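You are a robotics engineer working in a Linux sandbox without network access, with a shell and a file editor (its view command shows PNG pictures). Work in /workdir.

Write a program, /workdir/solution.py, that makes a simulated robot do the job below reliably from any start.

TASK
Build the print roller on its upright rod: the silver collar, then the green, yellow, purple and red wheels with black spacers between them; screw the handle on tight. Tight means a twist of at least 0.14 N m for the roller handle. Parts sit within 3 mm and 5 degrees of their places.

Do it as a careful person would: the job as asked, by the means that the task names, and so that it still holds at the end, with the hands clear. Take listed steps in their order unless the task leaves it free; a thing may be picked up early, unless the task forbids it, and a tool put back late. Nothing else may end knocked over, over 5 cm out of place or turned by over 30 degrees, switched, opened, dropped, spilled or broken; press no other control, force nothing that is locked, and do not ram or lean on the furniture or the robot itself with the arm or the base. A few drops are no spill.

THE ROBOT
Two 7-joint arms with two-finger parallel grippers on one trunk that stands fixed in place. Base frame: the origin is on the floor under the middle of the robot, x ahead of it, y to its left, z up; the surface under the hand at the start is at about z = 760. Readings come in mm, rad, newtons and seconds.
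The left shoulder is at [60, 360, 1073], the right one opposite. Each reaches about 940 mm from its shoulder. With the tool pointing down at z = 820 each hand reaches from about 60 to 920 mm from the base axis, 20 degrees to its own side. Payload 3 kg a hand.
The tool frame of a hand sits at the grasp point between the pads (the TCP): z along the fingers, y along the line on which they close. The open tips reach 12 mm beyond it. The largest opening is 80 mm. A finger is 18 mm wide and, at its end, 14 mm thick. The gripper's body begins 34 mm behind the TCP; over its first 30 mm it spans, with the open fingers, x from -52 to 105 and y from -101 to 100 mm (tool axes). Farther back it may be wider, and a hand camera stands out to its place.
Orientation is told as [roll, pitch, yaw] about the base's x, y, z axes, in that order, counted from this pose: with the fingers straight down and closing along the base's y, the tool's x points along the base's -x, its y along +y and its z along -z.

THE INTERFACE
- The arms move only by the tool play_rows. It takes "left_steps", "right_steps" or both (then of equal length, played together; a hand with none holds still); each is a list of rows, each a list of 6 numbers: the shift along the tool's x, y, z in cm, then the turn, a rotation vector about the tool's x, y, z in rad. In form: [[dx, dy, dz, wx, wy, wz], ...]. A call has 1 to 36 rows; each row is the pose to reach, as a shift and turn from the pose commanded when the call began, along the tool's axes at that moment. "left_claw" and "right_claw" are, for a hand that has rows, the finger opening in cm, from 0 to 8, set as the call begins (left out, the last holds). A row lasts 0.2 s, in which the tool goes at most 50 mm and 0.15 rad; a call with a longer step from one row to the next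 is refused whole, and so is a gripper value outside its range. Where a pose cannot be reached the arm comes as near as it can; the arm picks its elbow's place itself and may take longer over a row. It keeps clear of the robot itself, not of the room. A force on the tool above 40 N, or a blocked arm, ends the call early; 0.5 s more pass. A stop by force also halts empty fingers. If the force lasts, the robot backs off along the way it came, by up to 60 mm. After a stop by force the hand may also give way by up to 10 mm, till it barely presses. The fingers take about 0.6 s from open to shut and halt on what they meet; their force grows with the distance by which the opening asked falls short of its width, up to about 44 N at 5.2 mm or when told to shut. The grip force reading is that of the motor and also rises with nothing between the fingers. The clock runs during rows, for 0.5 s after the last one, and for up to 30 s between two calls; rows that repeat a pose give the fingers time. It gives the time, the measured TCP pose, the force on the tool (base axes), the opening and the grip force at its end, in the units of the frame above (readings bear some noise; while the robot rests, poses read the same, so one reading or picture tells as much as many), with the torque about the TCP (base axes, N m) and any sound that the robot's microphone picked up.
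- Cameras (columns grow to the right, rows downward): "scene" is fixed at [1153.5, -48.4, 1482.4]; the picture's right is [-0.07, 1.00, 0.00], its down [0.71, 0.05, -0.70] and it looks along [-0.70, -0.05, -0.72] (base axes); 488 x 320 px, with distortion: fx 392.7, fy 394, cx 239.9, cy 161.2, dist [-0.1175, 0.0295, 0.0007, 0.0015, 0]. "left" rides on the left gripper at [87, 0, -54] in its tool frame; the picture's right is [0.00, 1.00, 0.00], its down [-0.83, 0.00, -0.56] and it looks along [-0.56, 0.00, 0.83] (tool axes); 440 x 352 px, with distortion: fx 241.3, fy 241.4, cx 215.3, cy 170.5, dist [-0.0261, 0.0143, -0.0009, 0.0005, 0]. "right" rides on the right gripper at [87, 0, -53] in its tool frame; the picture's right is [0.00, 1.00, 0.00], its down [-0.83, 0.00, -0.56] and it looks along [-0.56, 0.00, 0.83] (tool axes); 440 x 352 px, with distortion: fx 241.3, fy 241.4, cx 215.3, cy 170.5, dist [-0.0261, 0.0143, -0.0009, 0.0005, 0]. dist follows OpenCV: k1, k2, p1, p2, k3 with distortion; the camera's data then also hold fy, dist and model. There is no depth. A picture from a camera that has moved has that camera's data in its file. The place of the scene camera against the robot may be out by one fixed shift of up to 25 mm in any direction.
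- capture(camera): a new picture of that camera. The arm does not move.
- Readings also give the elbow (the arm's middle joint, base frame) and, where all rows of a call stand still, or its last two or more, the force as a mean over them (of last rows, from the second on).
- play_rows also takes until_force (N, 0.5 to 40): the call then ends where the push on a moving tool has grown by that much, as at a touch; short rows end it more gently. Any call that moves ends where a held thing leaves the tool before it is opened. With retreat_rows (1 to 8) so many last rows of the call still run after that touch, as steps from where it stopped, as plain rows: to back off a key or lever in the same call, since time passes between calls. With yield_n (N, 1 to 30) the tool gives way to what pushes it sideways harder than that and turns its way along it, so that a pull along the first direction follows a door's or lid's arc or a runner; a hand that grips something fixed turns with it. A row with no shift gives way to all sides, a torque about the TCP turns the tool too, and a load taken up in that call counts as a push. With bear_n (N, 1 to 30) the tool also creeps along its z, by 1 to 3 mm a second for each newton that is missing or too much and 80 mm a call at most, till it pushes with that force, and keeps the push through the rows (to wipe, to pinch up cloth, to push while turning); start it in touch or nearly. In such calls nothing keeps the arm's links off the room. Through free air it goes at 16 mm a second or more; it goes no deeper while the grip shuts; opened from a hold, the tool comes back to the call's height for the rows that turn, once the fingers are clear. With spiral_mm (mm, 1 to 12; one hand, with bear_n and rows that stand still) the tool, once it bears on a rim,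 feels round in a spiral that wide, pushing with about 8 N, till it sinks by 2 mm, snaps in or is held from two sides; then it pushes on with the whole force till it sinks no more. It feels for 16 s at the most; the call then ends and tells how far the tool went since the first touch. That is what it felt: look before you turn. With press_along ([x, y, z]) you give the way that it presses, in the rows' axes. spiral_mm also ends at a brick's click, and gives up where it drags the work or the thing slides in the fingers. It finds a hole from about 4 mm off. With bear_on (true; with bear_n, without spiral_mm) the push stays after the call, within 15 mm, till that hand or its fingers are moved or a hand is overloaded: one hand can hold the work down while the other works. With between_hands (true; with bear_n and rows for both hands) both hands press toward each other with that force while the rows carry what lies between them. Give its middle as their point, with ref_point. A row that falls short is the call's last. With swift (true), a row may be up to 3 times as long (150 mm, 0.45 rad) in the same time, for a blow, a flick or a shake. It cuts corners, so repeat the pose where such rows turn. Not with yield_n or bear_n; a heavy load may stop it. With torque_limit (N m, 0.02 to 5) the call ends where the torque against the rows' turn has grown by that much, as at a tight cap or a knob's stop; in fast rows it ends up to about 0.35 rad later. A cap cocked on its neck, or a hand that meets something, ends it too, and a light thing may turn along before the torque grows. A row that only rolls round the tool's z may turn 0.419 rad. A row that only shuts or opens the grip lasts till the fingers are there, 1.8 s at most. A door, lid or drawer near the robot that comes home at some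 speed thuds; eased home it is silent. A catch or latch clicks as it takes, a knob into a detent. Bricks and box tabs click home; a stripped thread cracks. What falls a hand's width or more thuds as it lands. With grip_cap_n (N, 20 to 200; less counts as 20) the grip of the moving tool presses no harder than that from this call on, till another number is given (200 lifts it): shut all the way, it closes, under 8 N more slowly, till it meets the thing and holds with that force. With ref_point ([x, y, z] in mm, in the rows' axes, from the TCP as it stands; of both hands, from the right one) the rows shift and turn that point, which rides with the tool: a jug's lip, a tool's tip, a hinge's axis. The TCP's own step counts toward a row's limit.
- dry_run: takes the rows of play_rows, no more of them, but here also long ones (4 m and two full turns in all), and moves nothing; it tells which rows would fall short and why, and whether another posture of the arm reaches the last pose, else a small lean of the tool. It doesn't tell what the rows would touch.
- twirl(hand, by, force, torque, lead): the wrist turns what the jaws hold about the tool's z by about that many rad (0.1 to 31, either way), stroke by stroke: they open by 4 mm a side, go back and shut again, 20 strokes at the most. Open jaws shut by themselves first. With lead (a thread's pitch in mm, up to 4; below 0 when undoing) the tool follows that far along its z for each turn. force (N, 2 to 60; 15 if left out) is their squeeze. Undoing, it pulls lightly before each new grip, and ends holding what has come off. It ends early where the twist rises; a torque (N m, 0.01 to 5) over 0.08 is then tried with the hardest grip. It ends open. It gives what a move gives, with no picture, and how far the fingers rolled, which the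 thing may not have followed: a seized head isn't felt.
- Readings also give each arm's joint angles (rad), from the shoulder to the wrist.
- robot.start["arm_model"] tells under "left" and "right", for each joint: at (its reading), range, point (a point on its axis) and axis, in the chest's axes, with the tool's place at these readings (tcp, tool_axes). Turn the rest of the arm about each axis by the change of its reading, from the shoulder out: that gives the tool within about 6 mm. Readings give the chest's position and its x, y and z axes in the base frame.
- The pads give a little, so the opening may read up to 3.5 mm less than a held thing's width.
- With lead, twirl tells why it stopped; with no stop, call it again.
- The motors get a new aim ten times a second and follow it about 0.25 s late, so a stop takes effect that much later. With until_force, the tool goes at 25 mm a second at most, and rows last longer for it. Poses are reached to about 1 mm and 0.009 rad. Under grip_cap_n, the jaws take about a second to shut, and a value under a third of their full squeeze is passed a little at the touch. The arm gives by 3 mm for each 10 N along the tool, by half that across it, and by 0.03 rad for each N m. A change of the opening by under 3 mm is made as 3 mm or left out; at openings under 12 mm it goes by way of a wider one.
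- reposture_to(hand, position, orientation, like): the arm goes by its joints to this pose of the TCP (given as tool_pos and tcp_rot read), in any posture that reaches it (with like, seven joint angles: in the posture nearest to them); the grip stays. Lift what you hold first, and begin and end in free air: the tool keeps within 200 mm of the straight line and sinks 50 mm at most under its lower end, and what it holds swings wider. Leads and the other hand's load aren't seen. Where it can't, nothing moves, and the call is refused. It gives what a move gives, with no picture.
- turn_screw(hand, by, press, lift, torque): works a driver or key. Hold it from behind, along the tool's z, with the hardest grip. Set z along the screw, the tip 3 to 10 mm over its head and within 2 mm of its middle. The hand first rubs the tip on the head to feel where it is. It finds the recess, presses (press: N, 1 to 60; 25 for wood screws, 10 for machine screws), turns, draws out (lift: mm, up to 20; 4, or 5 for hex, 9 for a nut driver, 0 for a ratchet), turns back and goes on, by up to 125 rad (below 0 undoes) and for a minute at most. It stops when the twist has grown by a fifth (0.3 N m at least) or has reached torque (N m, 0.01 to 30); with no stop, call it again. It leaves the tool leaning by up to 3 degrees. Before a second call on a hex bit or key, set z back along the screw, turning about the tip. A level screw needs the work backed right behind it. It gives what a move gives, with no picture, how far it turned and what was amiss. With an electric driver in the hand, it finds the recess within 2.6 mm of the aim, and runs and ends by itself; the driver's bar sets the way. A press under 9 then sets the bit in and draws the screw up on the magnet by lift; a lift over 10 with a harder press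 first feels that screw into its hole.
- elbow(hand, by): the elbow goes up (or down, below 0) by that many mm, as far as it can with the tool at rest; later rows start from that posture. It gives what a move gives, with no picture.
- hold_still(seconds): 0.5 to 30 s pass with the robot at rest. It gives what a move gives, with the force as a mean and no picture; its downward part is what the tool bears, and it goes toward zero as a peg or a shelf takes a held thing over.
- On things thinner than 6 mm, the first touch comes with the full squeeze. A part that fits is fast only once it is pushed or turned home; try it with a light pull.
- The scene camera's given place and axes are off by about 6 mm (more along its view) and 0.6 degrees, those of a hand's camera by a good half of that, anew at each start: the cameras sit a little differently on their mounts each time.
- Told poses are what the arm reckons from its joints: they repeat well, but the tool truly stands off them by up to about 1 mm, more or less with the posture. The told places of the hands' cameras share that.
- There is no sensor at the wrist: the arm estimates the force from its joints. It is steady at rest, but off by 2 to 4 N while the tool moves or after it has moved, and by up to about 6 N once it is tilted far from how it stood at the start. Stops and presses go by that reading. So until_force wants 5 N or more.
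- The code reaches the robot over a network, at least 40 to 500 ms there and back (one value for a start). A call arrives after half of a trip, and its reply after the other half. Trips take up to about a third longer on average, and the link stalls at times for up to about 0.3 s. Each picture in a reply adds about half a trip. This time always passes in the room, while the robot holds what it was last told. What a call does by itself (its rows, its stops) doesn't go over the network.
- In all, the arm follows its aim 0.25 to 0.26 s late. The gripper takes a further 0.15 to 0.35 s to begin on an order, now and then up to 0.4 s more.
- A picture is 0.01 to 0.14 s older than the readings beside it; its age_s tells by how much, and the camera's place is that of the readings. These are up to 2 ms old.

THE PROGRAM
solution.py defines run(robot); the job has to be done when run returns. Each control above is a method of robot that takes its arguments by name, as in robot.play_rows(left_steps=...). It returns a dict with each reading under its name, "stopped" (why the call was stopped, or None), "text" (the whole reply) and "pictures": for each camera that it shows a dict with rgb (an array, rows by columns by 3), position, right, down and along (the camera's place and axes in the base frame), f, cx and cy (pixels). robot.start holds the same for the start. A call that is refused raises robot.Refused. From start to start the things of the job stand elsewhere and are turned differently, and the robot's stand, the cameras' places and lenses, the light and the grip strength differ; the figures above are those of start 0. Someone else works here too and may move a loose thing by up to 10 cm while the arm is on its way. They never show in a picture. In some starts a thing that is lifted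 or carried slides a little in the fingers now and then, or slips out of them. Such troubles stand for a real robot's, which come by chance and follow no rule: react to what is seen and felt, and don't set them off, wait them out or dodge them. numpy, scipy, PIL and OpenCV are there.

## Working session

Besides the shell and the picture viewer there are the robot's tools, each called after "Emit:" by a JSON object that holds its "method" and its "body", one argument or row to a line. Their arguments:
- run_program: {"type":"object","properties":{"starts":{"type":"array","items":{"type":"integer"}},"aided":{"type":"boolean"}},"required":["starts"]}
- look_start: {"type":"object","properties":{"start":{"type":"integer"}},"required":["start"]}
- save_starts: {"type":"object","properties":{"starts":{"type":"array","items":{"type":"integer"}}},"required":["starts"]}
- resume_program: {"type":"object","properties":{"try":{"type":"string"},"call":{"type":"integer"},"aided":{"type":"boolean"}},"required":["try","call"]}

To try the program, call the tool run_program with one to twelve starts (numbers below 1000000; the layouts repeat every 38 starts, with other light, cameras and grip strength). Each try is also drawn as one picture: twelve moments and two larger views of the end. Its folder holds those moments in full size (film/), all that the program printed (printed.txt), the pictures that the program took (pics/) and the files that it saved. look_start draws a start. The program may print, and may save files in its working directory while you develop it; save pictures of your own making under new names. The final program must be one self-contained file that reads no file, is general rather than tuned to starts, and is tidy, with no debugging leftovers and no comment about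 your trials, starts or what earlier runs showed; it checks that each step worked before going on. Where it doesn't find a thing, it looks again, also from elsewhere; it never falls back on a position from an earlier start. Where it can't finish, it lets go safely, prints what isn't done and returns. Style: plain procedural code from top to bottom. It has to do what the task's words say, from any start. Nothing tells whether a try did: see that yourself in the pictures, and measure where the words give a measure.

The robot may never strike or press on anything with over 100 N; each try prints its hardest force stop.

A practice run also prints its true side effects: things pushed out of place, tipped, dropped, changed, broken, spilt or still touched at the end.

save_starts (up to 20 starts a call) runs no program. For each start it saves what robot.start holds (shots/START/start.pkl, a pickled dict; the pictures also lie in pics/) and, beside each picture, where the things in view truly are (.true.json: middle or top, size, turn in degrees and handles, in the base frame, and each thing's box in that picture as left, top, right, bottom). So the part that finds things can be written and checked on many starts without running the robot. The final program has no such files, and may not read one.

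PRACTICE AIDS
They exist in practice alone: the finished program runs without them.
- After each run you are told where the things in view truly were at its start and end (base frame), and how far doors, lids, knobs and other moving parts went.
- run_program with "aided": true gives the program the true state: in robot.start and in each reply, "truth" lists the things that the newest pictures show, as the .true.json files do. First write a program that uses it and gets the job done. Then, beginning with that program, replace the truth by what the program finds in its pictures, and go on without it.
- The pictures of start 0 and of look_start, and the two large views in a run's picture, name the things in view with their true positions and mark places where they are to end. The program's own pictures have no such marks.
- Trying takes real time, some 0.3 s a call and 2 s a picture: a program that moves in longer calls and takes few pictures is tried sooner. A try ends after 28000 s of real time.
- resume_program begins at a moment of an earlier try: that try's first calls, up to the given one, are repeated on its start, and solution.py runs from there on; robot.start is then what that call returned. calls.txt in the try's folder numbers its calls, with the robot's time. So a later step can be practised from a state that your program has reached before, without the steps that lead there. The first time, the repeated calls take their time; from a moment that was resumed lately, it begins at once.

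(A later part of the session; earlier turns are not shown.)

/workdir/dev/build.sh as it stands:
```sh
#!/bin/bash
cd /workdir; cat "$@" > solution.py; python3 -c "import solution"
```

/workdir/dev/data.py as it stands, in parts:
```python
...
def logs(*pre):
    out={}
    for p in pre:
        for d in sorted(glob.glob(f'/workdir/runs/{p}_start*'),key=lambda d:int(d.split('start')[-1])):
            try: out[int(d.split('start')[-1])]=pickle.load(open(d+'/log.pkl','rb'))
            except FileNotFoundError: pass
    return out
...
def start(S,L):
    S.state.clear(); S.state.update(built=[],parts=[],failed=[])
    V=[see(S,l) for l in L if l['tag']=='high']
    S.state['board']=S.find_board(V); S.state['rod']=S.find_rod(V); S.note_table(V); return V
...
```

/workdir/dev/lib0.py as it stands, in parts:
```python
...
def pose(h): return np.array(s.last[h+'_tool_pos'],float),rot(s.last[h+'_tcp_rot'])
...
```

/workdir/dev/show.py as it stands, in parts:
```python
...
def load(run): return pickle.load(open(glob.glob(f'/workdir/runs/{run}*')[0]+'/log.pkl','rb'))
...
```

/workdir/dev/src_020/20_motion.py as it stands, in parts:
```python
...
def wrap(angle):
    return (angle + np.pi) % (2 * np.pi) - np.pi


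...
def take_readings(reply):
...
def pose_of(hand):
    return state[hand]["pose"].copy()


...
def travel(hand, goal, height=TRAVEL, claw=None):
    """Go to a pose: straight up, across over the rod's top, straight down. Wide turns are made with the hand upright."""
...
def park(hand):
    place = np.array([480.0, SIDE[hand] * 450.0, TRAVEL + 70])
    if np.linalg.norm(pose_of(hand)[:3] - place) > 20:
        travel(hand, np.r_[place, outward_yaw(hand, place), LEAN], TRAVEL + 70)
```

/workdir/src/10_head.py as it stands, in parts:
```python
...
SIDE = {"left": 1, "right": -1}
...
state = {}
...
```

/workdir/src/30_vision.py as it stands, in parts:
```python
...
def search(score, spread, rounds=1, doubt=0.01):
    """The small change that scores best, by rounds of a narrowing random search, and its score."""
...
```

```bash
cd /workdir; g(){ sed -n '/^GRIP handle\|^DRAG.*handle/,$p' runs/021_start$1/dbg.txt | sed 's/the commanded.*//; s/stopped in //' ; }; echo == 22; g 22 | grep -v "^ #\|PARTS" | head -22 | cut -c1-175; echo == 24; g 24 | grep -v "^ #" | head -44 | cut -c1-185
```

```text
== 22
GRIP handle right [508.36, -59.62, 787.16, 2.41, -0.36] clear 4.8 score 0.49 [0.74, -0.67, -0.08] err [-0.5, -1.6, -0.2] tilt 94
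  #173 t364 l park<take<add [477.2, 450.1, 1080.7] [0.01, 0.52, -2.68] F [1.1, -1.4, 0.2] Tz 0.19 0.34 gap 80.0  
  #174 t369 r take<add [509.4, -58.7, 834.2] [-0.0, -0.36, 2.41] F [0.6, 1.2, 0.5] Tz 0.14 0.0 gap 45.5  
DRAG to [494.2, -78.5, 784.1] handle right [498.69, -49.33, 813.72, 3.56, 0.7] clear 64.0 score 0.64 [0.75, -0.66, -0.05] err [-0.6, 1.0, 0.1] tilt 94
  #176 t377 r take<add [498.9, -50.9, 973.7] [-0.01, 0.69, -2.73] F [-0.2, -0.7, 1.3] Tz 0.36 0.0 gap 39.5  
  #177 t379 r take<add [498.6, -48.9, 857.6] [0.0, 0.7, -2.72] F [-1.0, -0.3, 1.5] Tz 0.28 0.1 gap 39.5  
GRIP handle right [507.29, -58.13, 787.45, 2.43, -0.34] clear 3.2 score 0.57 [0.76, -0.65, -0.06] err [-1.8, -0.3, 0.1] tilt 94
  #179 t386 r take<add [508.1, -58.4, 940.5] [0.0, -0.34, 2.43] F [0.7, 0.5, 1.4] Tz 0.09 0.15 gap 45.5  
  #180 t388 r take<add [506.3, -57.9, 833.3] [0.0, -0.35, 2.44] F [0.0, 1.1, 0.9] Tz 0.14 0.16 gap 45.5  
DRAG to [493.8, -78.1, 783.7] handle right [498.29, -48.91, 813.36, 3.56, 0.7] clear 63.5 score 0.65 [0.75, -0.66, -0.05] err [-1.0, 1.4, -0.3] tilt 94
  #182 t396 r take<add [498.2, -48.6, 973.1] [0.0, 0.7, -2.72] F [-0.9, 0.0, 1.4] Tz 0.24 0.01 gap 39.5  
  #183 t397 r take<add [498.4, -47.9, 858.1] [-0.0, 0.7, -2.72] F [-0.3, 0.1, 1.6] Tz 0.01 0.0 gap 39.5  
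GRIP handle right [506.78, -57.95, 787.55, 2.42, -0.39] clear 4.0 score 0.55 [0.75, -0.66, -0.11] err [-2.2, -0.1, 0.0] tilt 94
  #185 t404 r take<add [506.6, -59.4, 940.3] [-0.0, -0.39, 2.42] F [1.4, 0.1, 0.6] Tz 0.18 0.23 gap 45.5  
  #186 t406 r take<add [507.5, -57.3, 832.7] [-0.0, -0.39, 2.42] F [-0.1, 1.3, 1.6] Tz 0.22 0.17 gap 45.5  
DRAG to [502.0, -78.5, 784.0] handle right [498.1, -48.99, 813.6, 3.56, 0.7] clear 63.9 score 0.65 [0.75, -0.66, -0.05] err [-1.2, 1.3, -0.0] tilt 94
  #188 t414 r take<add [497.8, -49.1, 973.3] [0.0, 0.7, -2.72] F [-1.5, -0.1, 2.2] Tz 0.1 0.03 gap 39.5  
  #189 t415 r take<add [497.2, -48.2, 859.0] [0.0, 0.7, -2.72] F [-1.7, 0.2, 2.4] Tz 0.08 0.16 gap 39.5  
GRIP handle right [507.07, -58.24, 786.2, 2.43, -0.34] clear 3.4 score 0.55 [0.76, -0.65, -0.06] err [-2.0, -0.4, -1.1] tilt 94
  #191 t422 r take<add [507.6, -58.8, 939.5] [0.0, -0.34, 2.43] F [1.2, 2.4, 0.4] Tz 0.28 0.06 gap 45.5  
  #192 t424 r take<add [507.0, -57.8, 830.8] [0.0, -0.34, 2.43] F [1.5, 1.4, 0.3] Tz 0.21 0.04 gap 45.5  
DRAG to [502.1, -78.3, 783.8] handle right [498.21, -48.85, 813.37, 3.56, 0.7] clear 63.5 score 0.64 [0.75, -0.66, -0.05] err [-1.0, 1.5, -0.2] tilt 94
== 24
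GRIP handle right [575.04, 96.17, 787.98, 1.97, 0.52] clear 14.4 score 0.55 [0.39, -0.92, -0.07] err [-0.3, 0.1, 0.1] tilt 94
  #188 t361 l park<take<add [480.3, 448.5, 1082.9] [0.0, 0.52, -2.69] F [0.1, -0.5, 0.6] Tz 0.05 -0.09 gap 79.7  
  #189 t366 r take<add [574.8, 96.8, 834.1] [-0.0, 0.52, 1.97] F [-0.6, -1.2, -1.8] Tz -0.2 0.0 gap 46.0  
PARTS h0.57(579,85)
GRIP handle right [574.82, 95.99, 787.59, 1.97, 0.52] clear 14.2 score 0.57 [0.38, -0.92, -0.09] err [-0.6, -0.0, -0.3] tilt 94
  #191 t368 r settle<pinch<take [574.8, 95.8, 813.1] [-0.0, 0.52, 1.97] F [-0.1, -0.7, -1.3] Tz -0.15 -0.09 gap 46.0  
  #192 t370 r slide<pinch<take [574.7, 95.4, 787.6] [-0.0, 0.52, 1.97] F [-0.4, -1.6, -0.7] Tz -0.11 -0.09 gap 46.0  
  #193 t372 r set_jaws<pinch<take [574.6, 95.3, 787.4] [-0.0, 0.52, 1.97] F [-0.5, -1.7, -0.7] Tz -0.12 -0.09 gap 25.2  
  #194 t374 r slide<pinch<take [575.2, 95.9, 826.5] [-0.0, 0.52, 1.97] F [-0.4, 0.3, -2.3] Tz -0.01 -0.04 gap 25.2  
HELD handle True [9.3, 0.5, 9.8] pitch 123 tilt 93 err [-0.2, -1.2, -0.3] tilt 94
REST [627.76, -121.31, 787.91, 0.69, 0.52]
  #196 t380 r set_down<add [627.1, -121.2, 892.0] [-0.01, 0.52, 0.69] F [-1.9, -1.6, -2.0] Tz -0.05 -0.06 gap 25.2  
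  #197 t381 r set_down<add [626.8, -121.7, 808.2] [0.0, 0.52, 0.69] F [-1.8, -1.2, -2.3] Tz -0.17 0.1 gap 25.2  
  #198 t383 r slide<set_down<add [626.8, -122.0, 787.1] [0.0, 0.52, 0.69] F [-0.6, -0.2, -1.1] Tz -0.19 0.04 gap 25.1 STOP row 5 (right hand): the force on the tool changed by as much a
  #199 t384 r set_jaws<withdraw<set_down [626.8, -122.0, 787.1] [0.0, 0.52, 0.69] F [-0.8, -0.2, -1.0] Tz -0.18 0.03 gap 47.1  
  #200 t386 r slide<withdraw<set_down [627.2, -121.5, 832.0] [0.0, 0.52, 0.69] F [-1.6, -1.5, -2.5] Tz -0.19 0.03 gap 47.1  
GRIP handle right [607.3, -137.49, 787.39, 0.69, -0.34] clear 42.6 score 0.60 [-0.77, -0.64, -0.06] err [36.5, -214.9, -38.9] tilt 94
  #201 t390 r take<add [606.9, -137.4, 832.9] [0.0, -0.34, 0.69] F [0.1, -2.2, 0.3] Tz -0.06 -0.04 gap 47.1  
PARTS h0.62(621,-131)
GRIP handle right [612.02, -138.65, 787.53, 0.67, -0.34] clear 43.5 score 0.62 [-0.78, -0.62, -0.06] err [0.4, 1.8, 0.2] tilt 94
  #203 t393 r settle<pinch<take [612.2, -138.7, 812.7] [-0.0, -0.34, 0.67] F [0.2, -0.6, -0.8] Tz -0.17 -0.17 gap 47.1  
  #204 t394 r slide<pinch<take [611.2, -139.4, 786.7] [-0.0, -0.33, 0.67] F [-0.3, -1.4, 0.9] Tz -0.02 -0.19 gap 47.1  
  #205 t396 r set_jaws<pinch<take [611.2, -139.1, 786.7] [-0.0, -0.33, 0.67] F [-0.5, -0.9, 0.5] Tz 0.03 -0.18 gap 24.9  
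  #206 t397 r slide<pinch<take [611.5, -138.6, 826.7] [-0.0, -0.33, 0.67] F [0.7, -0.6, -1.5] Tz -0.15 0.03 gap 24.9  
HELD handle True [-11.3, 0.5, 6.3] pitch 75 tilt 94 err [0.2, 0.7, 0.4] tilt 94
REST [616.07, -131.94, 816.58, -1.91, 1.3]
  #208 t403 r turn_sideways<set_down<add [595.9, -188.8, 1072.4] [0.0, -0.0, -0.9] F [0.5, 0.3, -2.7] Tz -0.06 -0.02 gap 24.9  
  #209 t408 r turn_sideways<set_down<add [616.7, -132.6, 875.4] [-0.0, 1.3, -1.92] F [1.3, -1.3, 2.0] Tz 0.03 0.04 gap 24.9  
  #210 t409 r turn_sideways<set_down<add [616.2, -130.9, 837.0] [-0.01, 1.3, -1.92] F [2.0, -1.6, 1.3] Tz 0.18 0.09 gap 24.9  
  #211 t411 r slide<set_down<add [615.6, -130.3, 815.4] [-0.01, 1.3, -1.92] F [2.4, -1.6, 1.5] Tz 0.16 0.07 gap 24.9 STOP row 5 (right hand): the force on the tool changed by as much as
  #212 t413 r set_jaws<withdraw<set_down [616.6, -131.1, 815.3] [-0.01, 1.3, -1.92] F [1.9, -1.2, 1.6] Tz 0.08 0.07 gap 46.9  
  #213 t418 r withdraw<set_down<add [592.8, -196.1, 1082.3] [-0.0, 0.2, -1.31] F [-0.2, -0.5, 0.0] Tz -0.24 0.17 gap 46.9  
  #214 t420 r withdraw<set_down<add [592.9, -196.9, 1081.4] [-0.0, -0.0, -0.91] F [-1.4, -0.8, -0.1] Tz -0.12 0.04 gap 46.9  
GRIP handle right [617.03, -127.54, 826.89, 3.28, 0.52] clear 101.1 score 0.60 [0.0, 0.0, 1.0] err [-4.0, 3.5, -20.0] tilt 94
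  #215 t425 r take<add [606.2, -159.0, 1043.9] [0.0, -0.0, 1.4] F [-1.1, -1.4, 0.8] Tz -0.17 0.09 gap 46.9  
  #216 t430 r take<add [617.7, -128.1, 907.4] [0.0, 0.53, -3.0] F [0.4, -0.6, -1.5] Tz -0.15 0.02 gap 46.9  
  #217 t431 r take<add [616.8, -126.7, 872.1] [0.0, 0.53, -3.01] F [0.2, -1.9, -0.9] Tz 0.01 -0.06 gap 46.9  
PARTS h0.49(618,-129)
GRIP handle right [617.63, -128.83, 826.89, 3.28, 0.52] clear 101.1 score 0.49 [0.0, 0.0, 1.0] err [0.6, -0.8, 0.0] tilt 0
  #219 t433 r settle<pinch<take [618.0, -129.1, 851.2] [0.0, 0.52, -3.0] F [0.3, -1.3, -0.6] Tz -0.08 -0.06 gap 46.9  
  #220 t435 r slide<pinch<take [617.8, -129.1, 826.9] [0.0, 0.52, -3.0] F [1.8, -1.6, -0.2] Tz -0.19 -0.08 gap 46.9  
  #221 t436 r set_jaws<pinch<take [617.5, -128.9, 826.8] [0.0, 0.52, -3.0] F [1.8, -1.8, 0.3] Tz -0.11 -0.08 gap 26.0  
  #222 t437 r slide<pinch<take [616.9, -129.5, 866.6] [0.0, 0.52, -3.0] F [0.7, -0.6, -1.0] Tz -0.04 0.0 gap 26.0  
HELD handle True [-7.1, -5.7, 22.3] pitch 21 tilt 9 err [4.9, 4.8, 39.7] tilt 0
```

```bash
cd /workdir; for s in 3 2 7 14 13 1 16 10 6; do echo "$s: $(grep -h "^STROKE\|^TWIST\|^HANDLE" runs/021_start$s/dbg.txt | grep -v "STROKE \[[0-9.]*, 0.0\]" | sed 's/HANDLE \[[^]]*, \([0-9.]*\)\].*/H\1/; s/TWIST //; s/STROKE/S/' | tr '\n' ' ' | cut -c1-700)"; done
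```

```text
3: H998.8 0.04 -0.12 S [0.97, 0.16] 24.19 0.16 -0.02 S [0.27, 0.18] 25.16 0.02 -0.14 S [0.28, 0.16] 25.44 0.22 -0.07 S [0.27, 0.28] 25.71 H996.4 
2: H997.9 0.07 0.02 S [1.36, 0.05] 24.0 0.22 0.08 S [0.38, 0.14] 25.35 0.25 -0.0 S [0.26, 0.25] 25.73 H995.2 
7: H998.8 0.27 0.04 S [1.22, 0.23] 24.19 H995.7 
14: H998.6 0.09 -0.21 S [1.21, 0.29] 24.19 H996.3 
13: H998.6 0.37 0.25 S [0.95, 0.12] 24.19 0.25 0.04 S [0.35, 0.21] 25.13 0.45 0.16 S [0.25, 0.29] 25.49 H995.8 
1: H998.8 0.26 0.04 S [1.34, 0.22] 24.2 0.16 0.06 S [0.25, 0.1] 25.53 0.26 0.03 S [0.3, 0.22] 25.79 H995.4 
16: H999.0 0.22 0.03 S [0.98, 0.18] 24.19 0.18 0.04 S [0.29, 0.14] 25.17 0.13 -0.01 S [0.28, 0.14] 25.46 0.02 -0.11 S [0.36, 0.13] 25.75 0.18 0.02 S [0.33, 0.16] 26.11 0.13 0.01 S [0.3, 0.12] 26.44 0.0 -0.11 S [0.36, 0.11] 26.75 0.08 -0.02 S [0.39, 0.1] 27.11 0.07 -0.05 S [0.49, 0.11] 27.5 0.09 -0.04 S [0.45, 0.14] 27.99 0.21 0.08 S [0.59, 0.13] 28.44 0.08 -0.02 S [0.27, 0.1] 29.03 0.12 -0.04 S [0.3, 0.15] 29.3 0.1 -0.06 S [0.28, 0.16] 29.6 0.09 -0.06 S [0.3, 0.15] 29.88 0.11 -0.03 S [0.56, 0.15] 30.18 H995.7 0.16 0.05 S [0.38, 0.12] 30.74 0.22 -0.01 S [0.97, 0.22] 31.12 H995.3 
10: H998.8 0.3 0.08 S [1.2, 0.22] 24.2 0.18 -0.01 S [0.27, 0.19] 25.4 0.29 0.11 S [0.29, 0.17] 25.66 0.27 0.07 S [0.26, 0.21] 25.95 0.29 0.04 S [0.27, 0.25] 26.22 H995.6 
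6: H997.9 0.09 0.07 S [0.33, 0.02] 24.19 0.33 0.14 S [0.74, 0.19] 24.53 0.37 0.18 S [0.26, 0.19] 25.27 0.32 0.09 S [0.28, 0.23] 25.53 H995.7 
```

```bash
cd /workdir; g(){ sed -n "/#$2 /,\$p" runs/021_start$1/dbg.txt | sed 's/the commanded.*//; s/stopped in //; s/Tz [-0-9. ]*//' ; }; echo == 24; g 24 222 | head -36 | cut -c1-200; echo == 9; grep -v "^ " runs/021_start9/dbg.txt | grep -A12 -m1 "GRIP handle" | cut -c1-150; grep "STOP.*40 N\|STOP.*block\|sound" runs/021_start9/dbg.txt | cut -c1-220 | head -6; grep -h "sound" runs/015*/printed.txt runs/02[01]*/dbg.txt | sed 's/.*sound/sound/' | sort | uniq -c
```

```text
== 24
  #222 t437 r slide<pinch<take [616.9, -129.5, 866.6] [0.0, 0.52, -3.0] F [0.7, -0.6, -1.0] gap 26.0  
 #223 pic51 right pinch<take<add
HELD handle True [-7.1, -5.7, 22.3] pitch 21 tilt 9 err [4.9, 4.8, 39.7] tilt 0
  #224 t439 r put_on_rod<add [617.1, -129.4, 876.7] [0.0, 0.52, -3.0] F [-0.2, -0.5, 0.4] gap 0.0 STOP row 1 (right hand): the held thing left the tool; 
  #225 t443 r park<look_from<look_for [479.3, -449.7, 1082.0] [-0.0, 0.52, 2.69] F [-0.2, 0.1, -2.2] gap 0.0  
  #226 t446 l look_from<look_for<choose_plan [556.9, 194.4, 1011.4] [0.0, 0.53, 3.09] F [0.0, 0.2, -0.6] gap 79.7  
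 #227 pic52 left look_from<look_for<choose_plan
PARTS 
  #228 t450 l look_from<look_for<choose_plan [561.0, 385.3, 1012.1] [-0.0, 0.52, -2.83] F [-0.3, 0.1, -0.9] gap 79.7  
 #229 pic53 left look_from<look_for<choose_plan
PARTS 
  #230 t454 l park<look_from<look_for [479.7, 449.5, 1082.2] [0.01, 0.53, -2.69] F [1.4, -0.3, -0.1] gap 79.7  
  #231 t457 r look_from<look_for<choose_plan [563.0, -7.4, 1010.2] [0.01, 0.52, -2.79] F [1.9, -0.4, 0.3] gap 79.9  
 #232 pic54 right look_from<look_for<choose_plan
PARTS h0.30(617,-134)
GRIP handle left [617.99, -121.98, 786.11, -1.61, -0.33] clear 33.9 score 0.30 [0.04, 1.0, -0.05] err [1.5, -5.9, -21.2] tilt 0
  #233 t463 r park<take<add [481.3, -449.3, 1082.4] [0.0, 0.52, 2.69] F [0.2, -0.7, -1.2] gap 79.9  
  #234 t469 l take<add [615.8, -121.6, 829.8] [0.0, -0.33, -1.62] F [-0.1, -0.9, -0.3] gap 45.7  
 #235 pic55 left take<add
PARTS h0.35(613,-144)
GRIP handle left [615.2, -132.53, 786.29, -1.75, -0.33] clear 36.3 score 0.35 [0.17, 0.98, -0.05] err [-2.9, -16.3, -21.0] tilt 0
  #236 t471 l settle<pinch<take [615.0, -131.1, 811.4] [-0.0, -0.33, -1.74] F [-0.4, 0.7, 0.1] gap 45.7  
  #237 t472 l settle<pinch<take [615.5, -133.2, 811.7] [-0.0, -0.33, -1.75] F [-1.1, 1.0, 0.6] gap 45.7  
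  #238 t473 l slide<pinch<take [615.5, -133.0, 808.6] [-0.0, -0.33, -1.75] F [-1.4, 1.9, 0.8] gap 45.7 STOP row 2 (left hand): the force on the tool passed its limit at 40 N (the readings are from aft
  #239 t474 l slide<take<add [615.0, -132.7, 830.9] [-0.0, -0.33, -1.75] F [-0.3, 0.7, -0.1] gap 45.7  
GRIP handle left [615.2, -132.53, 786.29, -1.75, -0.33] clear 36.3 score 0.35 [0.17, 0.98, -0.05] err [-2.9, -16.3, -21.0] tilt 0
  #240 t478 l take<add [615.9, -133.1, 831.3] [0.0, -0.33, -1.75] F [-0.2, 0.1, 0.5] gap 45.7  
 #241 pic56 left take<add
PARTS h0.38(573,-345)
GRIP handle right [561.24, -344.05, 778.83, -0.11, -0.32] clear 46.1 score 0.38 [-0.99, 0.11, -0.04] err [-42.8, -217.4, -28.4] tilt 0
  #242 t484 l park<take<add [477.2, 450.1, 1080.4] [0.0, 0.52, -2.69] F [1.0, -0.3, 0.7] gap 45.7  
  #243 t490 r take<add [541.2, -370.0, 1029.8] [0.0, -0.11, 0.59] F [0.5, -2.0, -0.1] gap 45.9  
  #244 t493 r take<add [561.4, -344.1, 823.8] [-0.0, -0.32, -0.11] F [0.2, -0.8, 0.1] gap 45.9  
 #245 pic57 right take<add
PARTS 
  #246 t499 r park<look_from<look_for [521.0, -398.8, 1082.0] [0.01, -0.0, 1.29] F [0.5, -0.2, -1.2] gap 45.9  
== 9
GRIP handle left [599.01, -205.11, 785.92, -1.78, -0.32] clear 32.5 score 0.62 [0.21, 0.98, -0.04] err [-0.5, 0.2, 0.7] tilt 90
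SHORT left [599.01, -205.11, 830.92, -1.78, -0.32] [599.3, -55.0, 1011.6, -2.68, 0.16]
PARTS h0.57(599,-217)
GRIP handle right [597.34, -228.5, 786.95, 1.4, 0.52] clear 33.8 score 0.57 [0.17, 0.98, -0.08] err [2.4, 0.3, 1.1] tilt 90
SHORT left [480.0, 450.0, 1082.0, -2.69, 0.52] [599.6, -53.9, 1024.7, -2.68, 0.16]
SHORT right [597.34, -228.5, 831.95, 1.4, 0.52] [569.2, -282.3, 1028.4, 1.71, 0.53]
PARTS h0.49(598,-217)
GRIP handle right [595.87, -228.53, 784.99, 1.36, -0.21] clear 28.6 score 0.49 [0.21, 0.98, -0.07] err [1.3, 0.2, 0.4] tilt 90
SHORT left [480.0, 450.0, 1082.0, -2.69, 0.52] [600.3, -52.4, 1033.4, -2.68, 0.16]
PARTS h0.56(597,-218)
GRIP handle right [594.9, -230.17, 785.64, 1.36, -0.21] clear 36.3 score 0.56 [0.21, 0.98, -0.02] err [0.4, -1.4, 1.0] tilt 90
HELD handle True [-10.6, -0.3, 5.8] pitch -103 tilt 91 err [0.5, -2.4, 0.6] tilt 90
REST [578.68, -176.84, 785.95, 3.44, -0.22]
  #240 t505 r take<add [545.9, -263.6, 1027.3] [0.05, -0.18, 0.14] F [-0.5, 0.6, -1.5] Tz 0.11 -0.01 gap 45.6 STOP stopped in row 6 (left hand): the force on the tool passed its limit at 40 N (the readings are from after
  #247 t520 r take<add [550.5, -287.2, 1033.5] [-0.0, 0.52, 2.6] F [0.3, -1.5, -1.0] Tz 0.26 -0.01 gap 45.6 STOP stopped in row 7 (left hand): the force on the tool passed its limit at 40 N (the readings are from after t
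```

```bash
cd /workdir; sed -n '/^GRIP handle/,$p' runs/021_start9/dbg.txt | sed 's/the commanded.*//; s/stopped in //; s/Tz [-0-9. ]*//' | grep -v "PARTS\|^ #" | head -16 | cut -c1-220; grep -c SHORT runs/021_start*/dbg.txt | tr '\n' ' '; python3 - <<'E'
import sys; sys.path.insert(0,'/workdir/dev')
from data import *
L=pickle.load(open('/workdir/runs/021_start9/log.pkl','rb'))
st=pickle.loads(L[0]['state']); print(np.round(st['arms']['left']['range'],2).tolist())
k=0
for i,l in enumerate(L):
    if len(pickle.loads(l['state'])['built'])==8:
        r=l['read']; print(i,l['cam'],r['left_tool_pos'],r['left_joint angles'],r['left_elbow'],r['right_tool_pos'],r['right_elbow']); k+=1
        if k>2: break
E
```

```text
GRIP handle left [599.01, -205.11, 785.92, -1.78, -0.32] clear 32.5 score 0.62 [0.21, 0.98, -0.04] err [-0.5, 0.2, 0.7] tilt 90
  #205 t424 l take<add [599.3, -55.0, 1011.6] [0.0, 0.16, -2.68] F [0.6, 0.2, -0.5] gap 45.9  
SHORT left [599.01, -205.11, 830.92, -1.78, -0.32] [599.3, -55.0, 1011.6, -2.68, 0.16]
GRIP handle right [597.34, -228.5, 786.95, 1.4, 0.52] clear 33.8 score 0.57 [0.17, 0.98, -0.08] err [2.4, 0.3, 1.1] tilt 90
  #207 t427 l park<take<add [599.6, -53.9, 1024.7] [0.0, 0.16, -2.68] F [-0.5, -1.0, 0.2] gap 45.9  
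SHORT left [480.0, 450.0, 1082.0, -2.69, 0.52] [599.6, -53.9, 1024.7, -2.68, 0.16]
  #208 t430 r take<add [569.2, -282.3, 1028.4] [0.0, 0.53, 1.71] F [0.2, -0.3, 0.3] gap 45.9  
SHORT right [597.34, -228.5, 831.95, 1.4, 0.52] [569.2, -282.3, 1028.4, 1.71, 0.53]
GRIP handle right [595.87, -228.53, 784.99, 1.36, -0.21] clear 28.6 score 0.49 [0.21, 0.98, -0.07] err [1.3, 0.2, 0.4] tilt 90
  #210 t433 l park<take<add [600.3, -52.4, 1033.4] [0.0, 0.16, -2.68] F [-0.9, 1.0, 1.4] gap 45.9  
SHORT left [480.0, 450.0, 1082.0, -2.69, 0.52] [600.3, -52.4, 1033.4, -2.68, 0.16]
  #211 t436 r take<add [595.5, -227.7, 829.9] [0.0, -0.21, 1.36] F [-0.5, -1.3, -0.3] gap 45.9  
GRIP handle right [594.9, -230.17, 785.64, 1.36, -0.21] clear 36.3 score 0.56 [0.21, 0.98, -0.02] err [0.4, -1.4, 1.0] tilt 90
  #213 t439 r settle<pinch<take [594.7, -230.4, 810.7] [-0.0, -0.22, 1.36] F [0.3, -1.0, 0.9] gap 45.9  
  #214 t440 r slide<pinch<take [596.0, -230.1, 786.3] [-0.0, -0.22, 1.36] F [-0.1, -1.1, 0.9] gap 45.9  
  #215 t442 r set_jaws<pinch<take [595.1, -230.4, 786.0] [-0.0, -0.22, 1.36] F [0.4, -0.6, 0.3] gap 24.8  
runs/021_start1/dbg.txt:0 runs/021_start10/dbg.txt:0 runs/021_start13/dbg.txt:0 runs/021_start14/dbg.txt:0 runs/021_start16/dbg.txt:0 runs/021_start2/dbg.txt:0 runs/021_start22/dbg.txt:0 runs/021_start24/dbg.txt:2 runs/021_start3/dbg.txt:0 runs/021_start6/dbg.txt:0 runs/021_start7/dbg.txt:0 runs/021_start9/dbg.txt:12 [[-2.86, 2.86], [-1.73, 1.73], [-2.86, 2.86], [0.1, 3.04], [-2.86, 2.86], [-0.58, 3.12], [-3.65, 2.08]]
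47 left [599.3, -55.0, 1011.6] [2.859, -1.18, -1.585, 1.574, -1.337, 1.585, -1.393] [364.0, 363.1, 1191.9] [480.6, -450.3, 1081.7] [-52.9, -415.0, 1373.8]
48 right [599.9, -53.8, 1024.3] [2.859, -1.126, -1.607, 1.564, -1.283, 1.566, -1.41] [358.1, 361.0, 1205.9] [569.2, -282.3, 1028.4] [140.9, -334.2, 1388.0]
49 right [600.0, -52.5, 1033.7] [2.857, -1.115, -1.597, 1.557, -1.272, 1.576, -1.417] [356.1, 361.2, 1210.0] [595.5, -227.7, 829.9] [257.0, -329.0, 1331.0]
```

View /workdir/runs/021_start9/film.png

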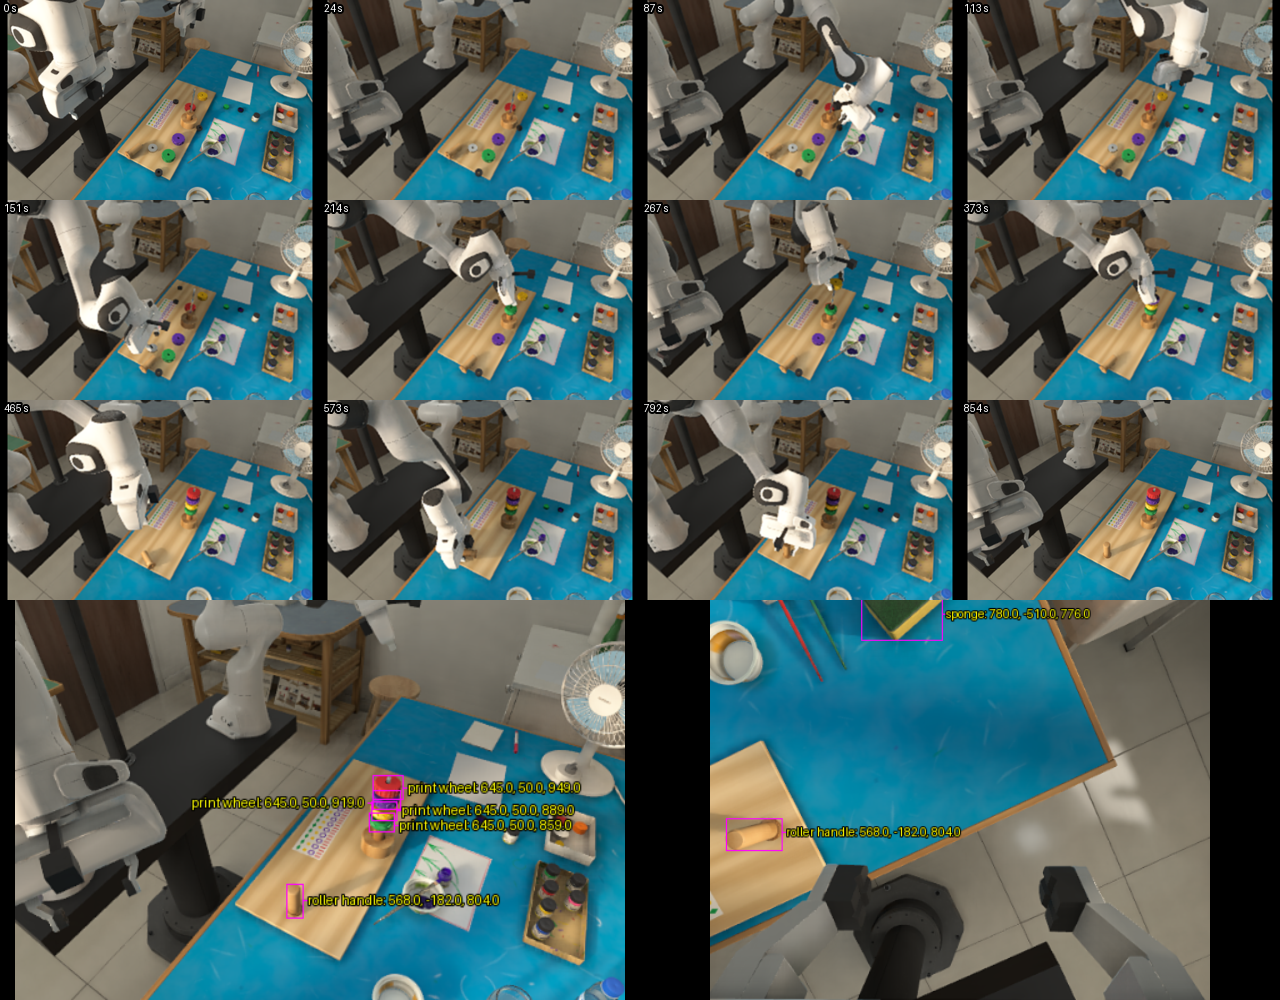

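```bash
cd /workdir; cat > /tmp/q.py <<'E'
import sys; sys.path.insert(0,'/workdir/dev')
from data import *
np.set_printoptions(precision=1,suppress=True,linewidth=200)
for r in ('020','021'):
  for s,L in logs(r).items():
    msg='%s/%d'%(r,s)
    for h in('left','right'):
        Q=np.array([l['read'][h+'_joint angles'] for l in L]); P=np.array([l['read'][h+'_tool_pos'] for l in L]); pk=(np.abs(np.abs(P[:,1])-450)<15)&(P[:,2]>1060)
        msg+=' %s q1 %s q3 %s park q1 %s q2 %s'%(h[0],np.array([Q[:,0].min(),Q[:,0].max()]),np.array([Q[:,2].min(),Q[:,2].max()]),np.array([Q[pk,0].min(),Q[pk,0].max()]),np.array([Q[pk,1].min(),Q[pk,1].max()]))
    if r=='021': print(msg)
L=logs('021')[9]
last=None
for i,l in enumerate(L[:48]):
    q=l['read']['left_joint angles']
    if last is None or np.abs(np.array(q)-last).max()>0.5: print(i,l['tag'][:22],np.array(l['read']['left_tool_pos']).round(),np.array(q))
    last=np.array(q)
E
python3 /tmp/q.py; cat dev/kin.py
```

```text
021/1 l q1 [-0.1  0.6] q3 [-0.2  0.5] park q1 [-0.1 -0.1] q2 [-0.6 -0.6] r q1 [-0.1  0.5] q3 [-0.3  0.3] park q1 [-0.1  0.1] q2 [-0.6 -0.6]
021/2 l q1 [0.  0.6] q3 [-0.5  0.1] park q1 [0.  0.2] q2 [-0.6 -0.6] r q1 [-0.2  1. ] q3 [-0.6  0.3] park q1 [-0.2  0.2] q2 [-0.6 -0.6]
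021/3 l q1 [-0.2  0.6] q3 [-0.3  0.7] park q1 [-0.2  0.1] q2 [-0.6 -0.6] r q1 [0.  0.8] q3 [-0.5  0.3] park q1 [0.  0.3] q2 [-0.6 -0.6]
021/6 l q1 [-0.1  0.7] q3 [-0.4  0.5] park q1 [-0.1 -0.1] q2 [-0.6 -0.6] r q1 [0.  0.9] q3 [-0.7  0.2] park q1 [0.  0.3] q2 [-0.6 -0.6]
021/7 l q1 [-0.6  0.6] q3 [-0.4  1.1] park q1 [-0.4 -0.1] q2 [-0.6 -0.6] r q1 [0.1 1. ] q3 [-0.9  0.1] park q1 [0.1 0.2] q2 [-0.6 -0.6]
021/9 l q1 [-0.   2.9] q3 [-2.3  0.5] park q1 [0.1 1.2] q2 [-1.5 -0.6] r q1 [-0.1  2.4] q3 [-2.1  0.3] park q1 [0.1 0.9] q2 [-1.1 -0.6]
021/10 l q1 [-0.1  0.7] q3 [-0.4  0.3] park q1 [-0.1 -0. ] q2 [-0.6 -0.6] r q1 [-0.3  0.7] q3 [-0.5  0.7] park q1 [-0.3  0.3] q2 [-0.6 -0.6]
021/13 l q1 [-0.3  0.6] q3 [-0.2  0.6] park q1 [-0.3 -0. ] q2 [-0.6 -0.6] r q1 [0.1 0.7] q3 [-0.5  0.1] park q1 [0.1 0.3] q2 [-0.6 -0.6]
021/14 l q1 [-2.5  0.5] q3 [-0.3  2.7] park q1 [-2.5  0.1] q2 [-0.6  0.8] r q1 [0.1 1. ] q3 [-0.7  0.3] park q1 [0.1 0.2] q2 [-0.6 -0.6]
021/16 l q1 [-2.3  0.7] q3 [-0.8  2.7] park q1 [-0.2 -0.1] q2 [-0.6 -0.6] r q1 [-1.8  0.6] q3 [-0.4  2.4] park q1 [-0.3  0.2] q2 [-0.6 -0.6]
021/22 l q1 [-0.3  0.7] q3 [-0.4  0.5] park q1 [-0.3  0.1] q2 [-0.6 -0.6] r q1 [-0.1  0.7] q3 [-0.4  0.3] park q1 [-0.1  0.2] q2 [-0.6 -0.6]
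021/24 l q1 [-2.6  0.4] q3 [-0.4  2.9] park q1 [-2.5  0.1] q2 [-0.6  1. ] r q1 [-2.2  0.9] q3 [-0.5  2.2] park q1 [-2.2  0.2] q2 [-0.6  1.1]
0 look_from<survey [ 552.  202. 1122.] [ 0.4 -0.3 -0.1  2.5 -0.3  0.5 -2.6]
2 look_from<survey [600.  62. 998.] [ 0.5  0.1  0.   2.3 -0.5  0.3 -2.5]
7 take<clear_the_way [709.  38. 836.] [0.3 1.  0.1 1.2 0.4 1.2 1. ]
9 take<clear_the_way [723.  84. 829.] [-0.   1.   0.5  1.3 -0.1  1.1 -2. ]
11 take<add [ 478.  448. 1083.] [ 0.8 -0.9 -0.9  2.7 -1.2  1.  -2. ]
20 take<add [510. 260. 830.] [ 2.  -0.6 -2.   2.5 -2.1  0.5 -1.3]
22 put_on_rod<add [598.  61. 994.] [ 2.5 -0.4 -2.   2.2 -1.1  0.4 -2.1]
24 take<add [642. 248. 829.] [ 2.4 -0.8 -2.3  2.2 -1.8  0.5 -1.6]
26 put_on_rod<add [600.  60. 998.] [ 2.4 -0.5 -1.9  2.2 -1.2  0.5 -2. ]
28 take<add [536. 148. 829.] [ 2.5 -0.6 -2.1  2.4 -2.   0.5 -1.4]
30 put_on_rod<add [599.  60. 993.] [ 2.5 -0.4 -1.9  2.2 -1.2  0.5 -2. ]
32 take<add [ 479.  450. 1083.] [ 0.8 -1.  -0.9  2.7 -1.3  1.  -2. ]
40 take<add [615. 138. 830.] [ 2.4 -0.9 -2.1  2.1 -1.9  0.5 -2. ]
42 look_from<look_for<cho [ 509.  148. 1011.] [ 1.7 -0.6 -1.2  2.6 -1.4  0.7 -1.9]
43 take<add [614. 136. 830.] [ 2.4 -0.9 -2.1  2.1 -1.8  0.5 -1.9]
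45 put_on_rod<add [597.  61. 998.] [ 2.4 -0.6 -1.8  2.2 -1.3  0.6 -2. ]
47 take<add [ 599.  -55. 1012.] [ 2.9 -1.2 -1.6  1.6 -1.3  1.6 -1.4]
import numpy as np, pickle
from scipy.spatial.transform import Rotation as Rot
from scipy.optimize import least_squares
R0=np.diag([-1.,1,-1])
def ori(yaw=0,pitch=0,roll=0): return Rot.from_euler('xyz',[roll,pitch,yaw]).as_matrix()@R0
d=pickle.load(open('/workdir/shots/0/start.pkl','rb')); AM=d['arm_model']; CH=np.array([0,0,1073.1])
def rod(a,t):
    K=np.array([[0,-a[2],a[1]],[a[2],0,-a[0]],[-a[1],a[0],0]]); return np.eye(3)+np.sin(t)*K+(1-np.cos(t))*K@K
def fk(h,q):
    m=AM[h]; R=np.eye(3); t=np.zeros(3); pts=[];ax=[]
    for i in range(7):
        a=np.array(m['axis'][i]);a=a/np.linalg.norm(a);p=np.array(m['point'][i])
        pts.append(R@p+t+CH); ax.append(R@a)
        Q=rod(a,q[i]-m['at'][i]); t=t+R@(p-Q@p); R=R@Q
    return R@np.array(m['tcp'])+t+CH, R@np.array(m['tool_axes']).T, np.array(pts), np.array(ax)
def ik(h,p,R,q0,w=0.02):
    lo,hi=np.array(AM[h]['range']).T
    def f(q):
        a,B,_,_=fk(h,q); return np.r_[(a-p)/100,Rot.from_matrix(R.T@B).as_rotvec()*3,w*(q-q0),w*0.5*((q-(lo+hi)/2)/((hi-lo)/2))**5]
    r=least_squares(f,np.clip(q0,lo+.01,hi-.01),bounds=(lo,hi)); a,B,pts,_=fk(h,r.x)
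    return r.x,np.linalg.norm(a-p),np.linalg.norm(Rot.from_matrix(R.T@B).as_rotvec()),pts
if __name__=='__main__':
    np.set_printoptions(precision=2,suppress=True,linewidth=200)
    for h,sg in(('right',1),('left',-1)):
      for P in ([595,50*sg,822],[795,-100*sg,822],[795,100*sg,822]):
        print(h,P)
        for ang in (30,60,90,120):
            q=np.array(AM[h]['at']); yaw=sg*np.radians(ang-180)
            for k in np.linspace(0,1,8)[1:]:
                q,e,ea,pts=ik(h,np.array(P)+(1-k)*np.array([0,-200*sg,200]),ori(yaw*min(1,k*1.5),np.radians(85)*k),q)
            print('  dir',ang,q,round(e,1),round(ea,3),'elbow',pts[3].round(),'wrist',pts[5].round())
```

```bash
cd /workdir; cat > /tmp/exp.py <<'E'

def run(robot):
    state.clear(); state.update(robot=robot, arms=robot.start["arm_model"], chest=robot.start["chest position"], built=[], parts=[], failed=[])
    take_readings(robot.start)
    def show(tag,h,r=None):
        r=take_readings(r) if r else state['reply']; print(tag,h[0],'t%.0f'%r['clock'],r[h+'_tool_pos'],np.round(r[h+'_tcp_rot'],2).tolist(),np.round(r[h+'_joint angles'],2).tolist(),r[h+'_elbow'],r['stopped'])
    def rep(tag,h,pose,like):
        try: show(tag,h,robot.reposture_to(hand=h,position=[float(v) for v in pose[:3]],orientation=[0.0,float(pose[4]),float(wrap(pose[3]))],like=[float(v) for v in like]))
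        except robot.Refused as e: print(tag,'refused',e)
    for h in SIDE: park(h); show('park',h)
    h='left'; P=pose_of(h); N=robot.start['left_joint angles']
    rep('swing',h,P,[0.8,-0.9,-0.9,2.7,-1.2,1.0,-2.0])
    show('elbow',h,robot.elbow(hand=h,by=200))
    rep('swing',h,P,[0.8,-0.9,-0.9,2.7,-1.2,1.0,-2.0])
    rep('back',h,P,N)
    rep('flip',h,P,[-2.5,0.8,2.5,2.7,-1.2,1.0,-2.0])
    show('elbow',h,robot.elbow(hand=h,by=200))
    rep('back',h,P,N)
    rep('swing',h,P,[0.8,-0.9,-0.9,2.7,-1.2,1.0,-2.0])
    print(travel(h,np.array([600,60,1100,-3.3,0.52]),1100)); show('rod',h)
    print(travel(h,np.array([599,-205,1060,-1.78,-0.32]),1060)); show('far',h)
    rep('home',h,P,N)
    h='right'; P=pose_of(h); N=robot.start['right_joint angles']
    rep('flip',h,P,[-2.2,1.1,2.2,2.7,1.2,1.0,1.0])
    rep('back',h,P,N)
E
dev/build.sh src/*.py /tmp/exp.py
```

```text
(no output)
```

Emit:
{"method": "run_program", "body": {
  "starts": [9],
  "aided": true
}}

```text
start 9: the program ran to its end; ended at 68 s after 17 calls; force stops 0; side effects: none; picture: runs/022_start9/film.png
truly, at the start (base frame, mm): collar middle [573.0, -148.0, 774.0], turned -169.0 degrees; print wheel middle [645.0, -150.0, 779.0], turned -90.0 degrees; spacer ring middle [535.0, 149.0, 774.0], turned 22.0 degrees; print wheel middle [640.0, 250.0, 779.0], turned -90.0 degrees; spacer ring middle [645.0, -228.0, 774.0], turned 31.0 degrees; print wheel middle [645.0, -60.0, 779.0], turned -90.0 degrees; spacer ring middle [699.0, 48.0, 771.0], turned 150.0 degrees; print wheel middle [616.0, 139.0, 779.0], turned 34.0 degrees; roller handle middle [518.0, -199.0, 784.0], turned 77.0 degrees; roller rod middle [645.0, 50.0, 870.0], turned -90.0 degrees; roller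 work board middle [575.0, 50.0, 782.0], turned -90.0 degrees; bottle cap middle [770.0, 250.0, 766.0], turned -90.0 degrees
truly, at the end (base frame, mm): collar middle [573.0, -148.0, 774.0], turned -169.0 degrees; print wheel middle [645.0, -150.0, 779.0], turned -90.0 degrees; spacer ring middle [535.0, 149.0, 774.0], turned 22.0 degrees; print wheel middle [640.0, 250.0, 779.0], turned -90.0 degrees; spacer ring middle [645.0, -228.0, 774.0], turned 31.0 degrees; print wheel middle [645.0, -60.0, 779.0], turned -90.0 degrees; spacer ring middle [699.0, 48.0, 771.0], turned 150.0 degrees; print wheel middle [616.0, 139.0, 779.0], turned 34.0 degrees; roller handle middle [518.0, -199.0, 784.0], turned 77.0 degrees; sponge middle [780.0, -510.0, 776.0]
park l t7 [480.1, 449.6, 1081.5] [-0.0, 0.52, -2.7] [0.21, -0.62, -0.43, 2.75, -0.73, 0.56, -2.35] [-53.9, 419.2, 1372.9] None
park r t14 [480.3, -450.7, 1082.0] [0.0, 0.53, 2.69] [0.25, -0.64, -0.48, 2.74, -0.78, 0.58, -2.33] [-55.0, -428.9, 1371.1] None
swing l t15 [480.6, 449.6, 1081.7] [-0.0, 0.52, -2.69] [0.78, -0.93, -0.9, 2.68, -1.21, 0.95, -2.05] [-52.2, 562.2, 1304.1] None
elbow l t17 [480.4, 449.4, 1081.5] [-0.0, 0.52, -2.69] [0.06, -0.6, -0.28, 2.76, -0.6, 0.51, -2.45] [-49.9, 389.2, 1379.0] None
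swing l t19 [480.2, 449.7, 1081.5] [-0.0, 0.53, -2.69] [0.78, -0.93, -0.9, 2.69, -1.21, 0.94, -2.05] [-52.8, 561.0, 1304.2] None
back l t21 [480.4, 449.3, 1081.6] [0.0, 0.52, -2.68] [1.15, -1.42, -1.03, 2.66, -1.51, 1.47, -1.95] [-1.0, 667.9, 1163.1] None
flip l t28 [479.8, 449.4, 1081.8] [0.0, 0.52, -2.69] [-2.4, 0.89, 2.27, 2.69, -1.17, 0.91, -2.08] [-54.1, 550.2, 1311.9] None
elbow l t30 [480.4, 449.5, 1081.7] [0.0, 0.52, -2.69] [-2.73, 0.68, 2.53, 2.72, -0.9, 0.66, -2.25] [-55.9, 462.0, 1359.9] None
back l t38 [480.6, 449.5, 1082.0] [-0.0, 0.52, -2.69] [1.15, -1.41, -1.03, 2.66, -1.5, 1.47, -1.95] [-0.1, 667.9, 1164.0] None
swing l t39 [480.0, 449.6, 1081.9] [0.0, 0.52, -2.68] [0.78, -0.93, -0.89, 2.69, -1.21, 0.95, -2.05] [-52.7, 560.9, 1304.0] None
None
rod l t44 [598.5, 60.9, 1099.4] [0.0, 0.52, 2.98] [1.81, -0.03, -1.28, 2.17, -0.42, 0.53, -2.47] [133.9, 328.7, 1389.9] None
None
far l t48 [597.7, -206.1, 1060.0] [0.0, -0.31, -1.79] [1.21, 0.85, -0.8, 1.08, 0.89, 1.34, -1.33] [213.9, 124.0, 1237.9] None
home l t53 [480.2, 450.0, 1081.7] [0.0, 0.52, -2.69] [1.15, -1.42, -1.03, 2.66, -1.51, 1.47, -1.95] [-1.1, 668.0, 1164.0] None
flip r t61 [479.9, -450.3, 1081.9] [0.0, 0.53, 2.68] [-2.01, 1.4, 2.11, 2.66, -1.5, 1.45, -1.95] [-5.8, -665.0, 1170.2] None
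back r t68 [480.2, -450.6, 1082.1] [0.0, 0.53, 2.69] [1.18, -1.48, -1.03, 2.66, -1.54, 1.53, -1.95] [7.0, -674.0, 1145.2] None
```

```bash
cd /workdir; for s in 16 7 3 10; do grep "^HANDLE" runs/021_start$s/dbg.txt | sed 's/.*tilt//' ; echo; done; python3 - <<'E'
import re,numpy as np
for s in (16,7,3,10,13,6):
    T=open('/workdir/runs/021_start%d/dbg.txt'%s).read().split('\n'); rows=[];cur=[]
    for l in T:
        if 'twist_between' in l:
            m=re.search(r'Tz (\S+) (\S+) gap (\S+)',l); cur.append([float(v) for v in m.groups()])
        elif l.startswith('TWIST'): rows.append(cur); cur=[]
    R=np.array(rows); W,O=R[0::2],R[1::2]
    print(s,'n',len(W),'turner',(W[...,0]-O[...,0].mean(1,keepdims=True)).mean(0).round(2),'holder',(W[...,1]-O[...,1].mean(1,keepdims=True)).mean(0).round(2),'sd',O[...,0].std(1,ddof=1).mean().round(2),O[...,1].std(1,ddof=1).mean().round(2))
import pickle
for s in (16,7,3,10,13,6,2,1,14):
    L=pickle.load(open('/workdir/runs/021_start%d/log.pkl'%s,'rb')); r=L[-1]['read']; print(s,r['left_grasp_force'],r['right_grasp_force'],end='; ')
E
```

```text
 0 [('roller handle', 109.0, [965.0, 1035.0]), ('roller rod', -90.0, [769.0, 972.0])]
 0 [('roller handle', -163.0, [960.0, 1030.0]), ('roller rod', -2.0, [769.0, 972.0])]
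 0 [('roller handle', 122.0, [960.0, 1030.0]), ('roller rod', -78.0, [769.0, 972.0])]

 0 [('roller handle', -82.0, [965.0, 1035.0]), ('roller rod', -90.0, [769.0, 972.0])]
 0 [('roller handle', -92.0, [960.0, 1030.0]), ('roller rod', -100.0, [769.0, 972.0])]

 0 [('roller handle', -136.0, [965.0, 1035.0]), ('roller rod', -90.0, [769.0, 972.0])]
 0 [('roller handle', -176.0, [960.0, 1030.0]), ('roller rod', -130.0, [769.0, 972.0])]

 0 [('roller handle', 108.0, [965.0, 1035.0]), ('roller rod', -90.0, [769.0, 972.0])]
 0 [('roller handle', 79.0, [960.0, 1030.0]), ('roller rod', -119.0, [769.0, 972.0])]

16 n 18 turner [-0.17 -0.14 -0.12 -0.13 -0.1  -0.12] holder [0.19 0.15 0.14 0.14 0.12 0.13] sd 0.01 0.0
7 n 1 turner [-0.21 -0.16 -0.2  -0.2  -0.1  -0.22] holder [0.3  0.24 0.28 0.3  0.2  0.3 ] sd 0.01 0.01
3 n 4 turner [0.31 0.2  0.28 0.17 0.25 0.16] holder [-0.24 -0.15 -0.21 -0.09 -0.19 -0.1 ] sd 0.01 0.01
10 n 5 turner [0.27 0.27 0.27 0.19 0.19 0.08] holder [-0.26 -0.26 -0.27 -0.19 -0.17 -0.07] sd 0.01 0.01
13 n 3 turner [-0.27 -0.23 -0.18 -0.24 -0.22 -0.15] holder [0.26 0.23 0.17 0.22 0.21 0.14] sd 0.01 0.0
6 n 4 turner [0.26 0.2  0.15 0.14 0.07 0.15] holder [-0.25 -0.19 -0.15 -0.13 -0.07 -0.14] sd 0.0 0.01
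16 0.1 21.6; 7 0.1 22.6; 3 40.6 0.1; 10 40.5 0.1; 13 0.0 44.0; 6 29.3 0.0; 2 38.1 0.0; 1 33.6 0.0; 14 0.0 37.9; 
```

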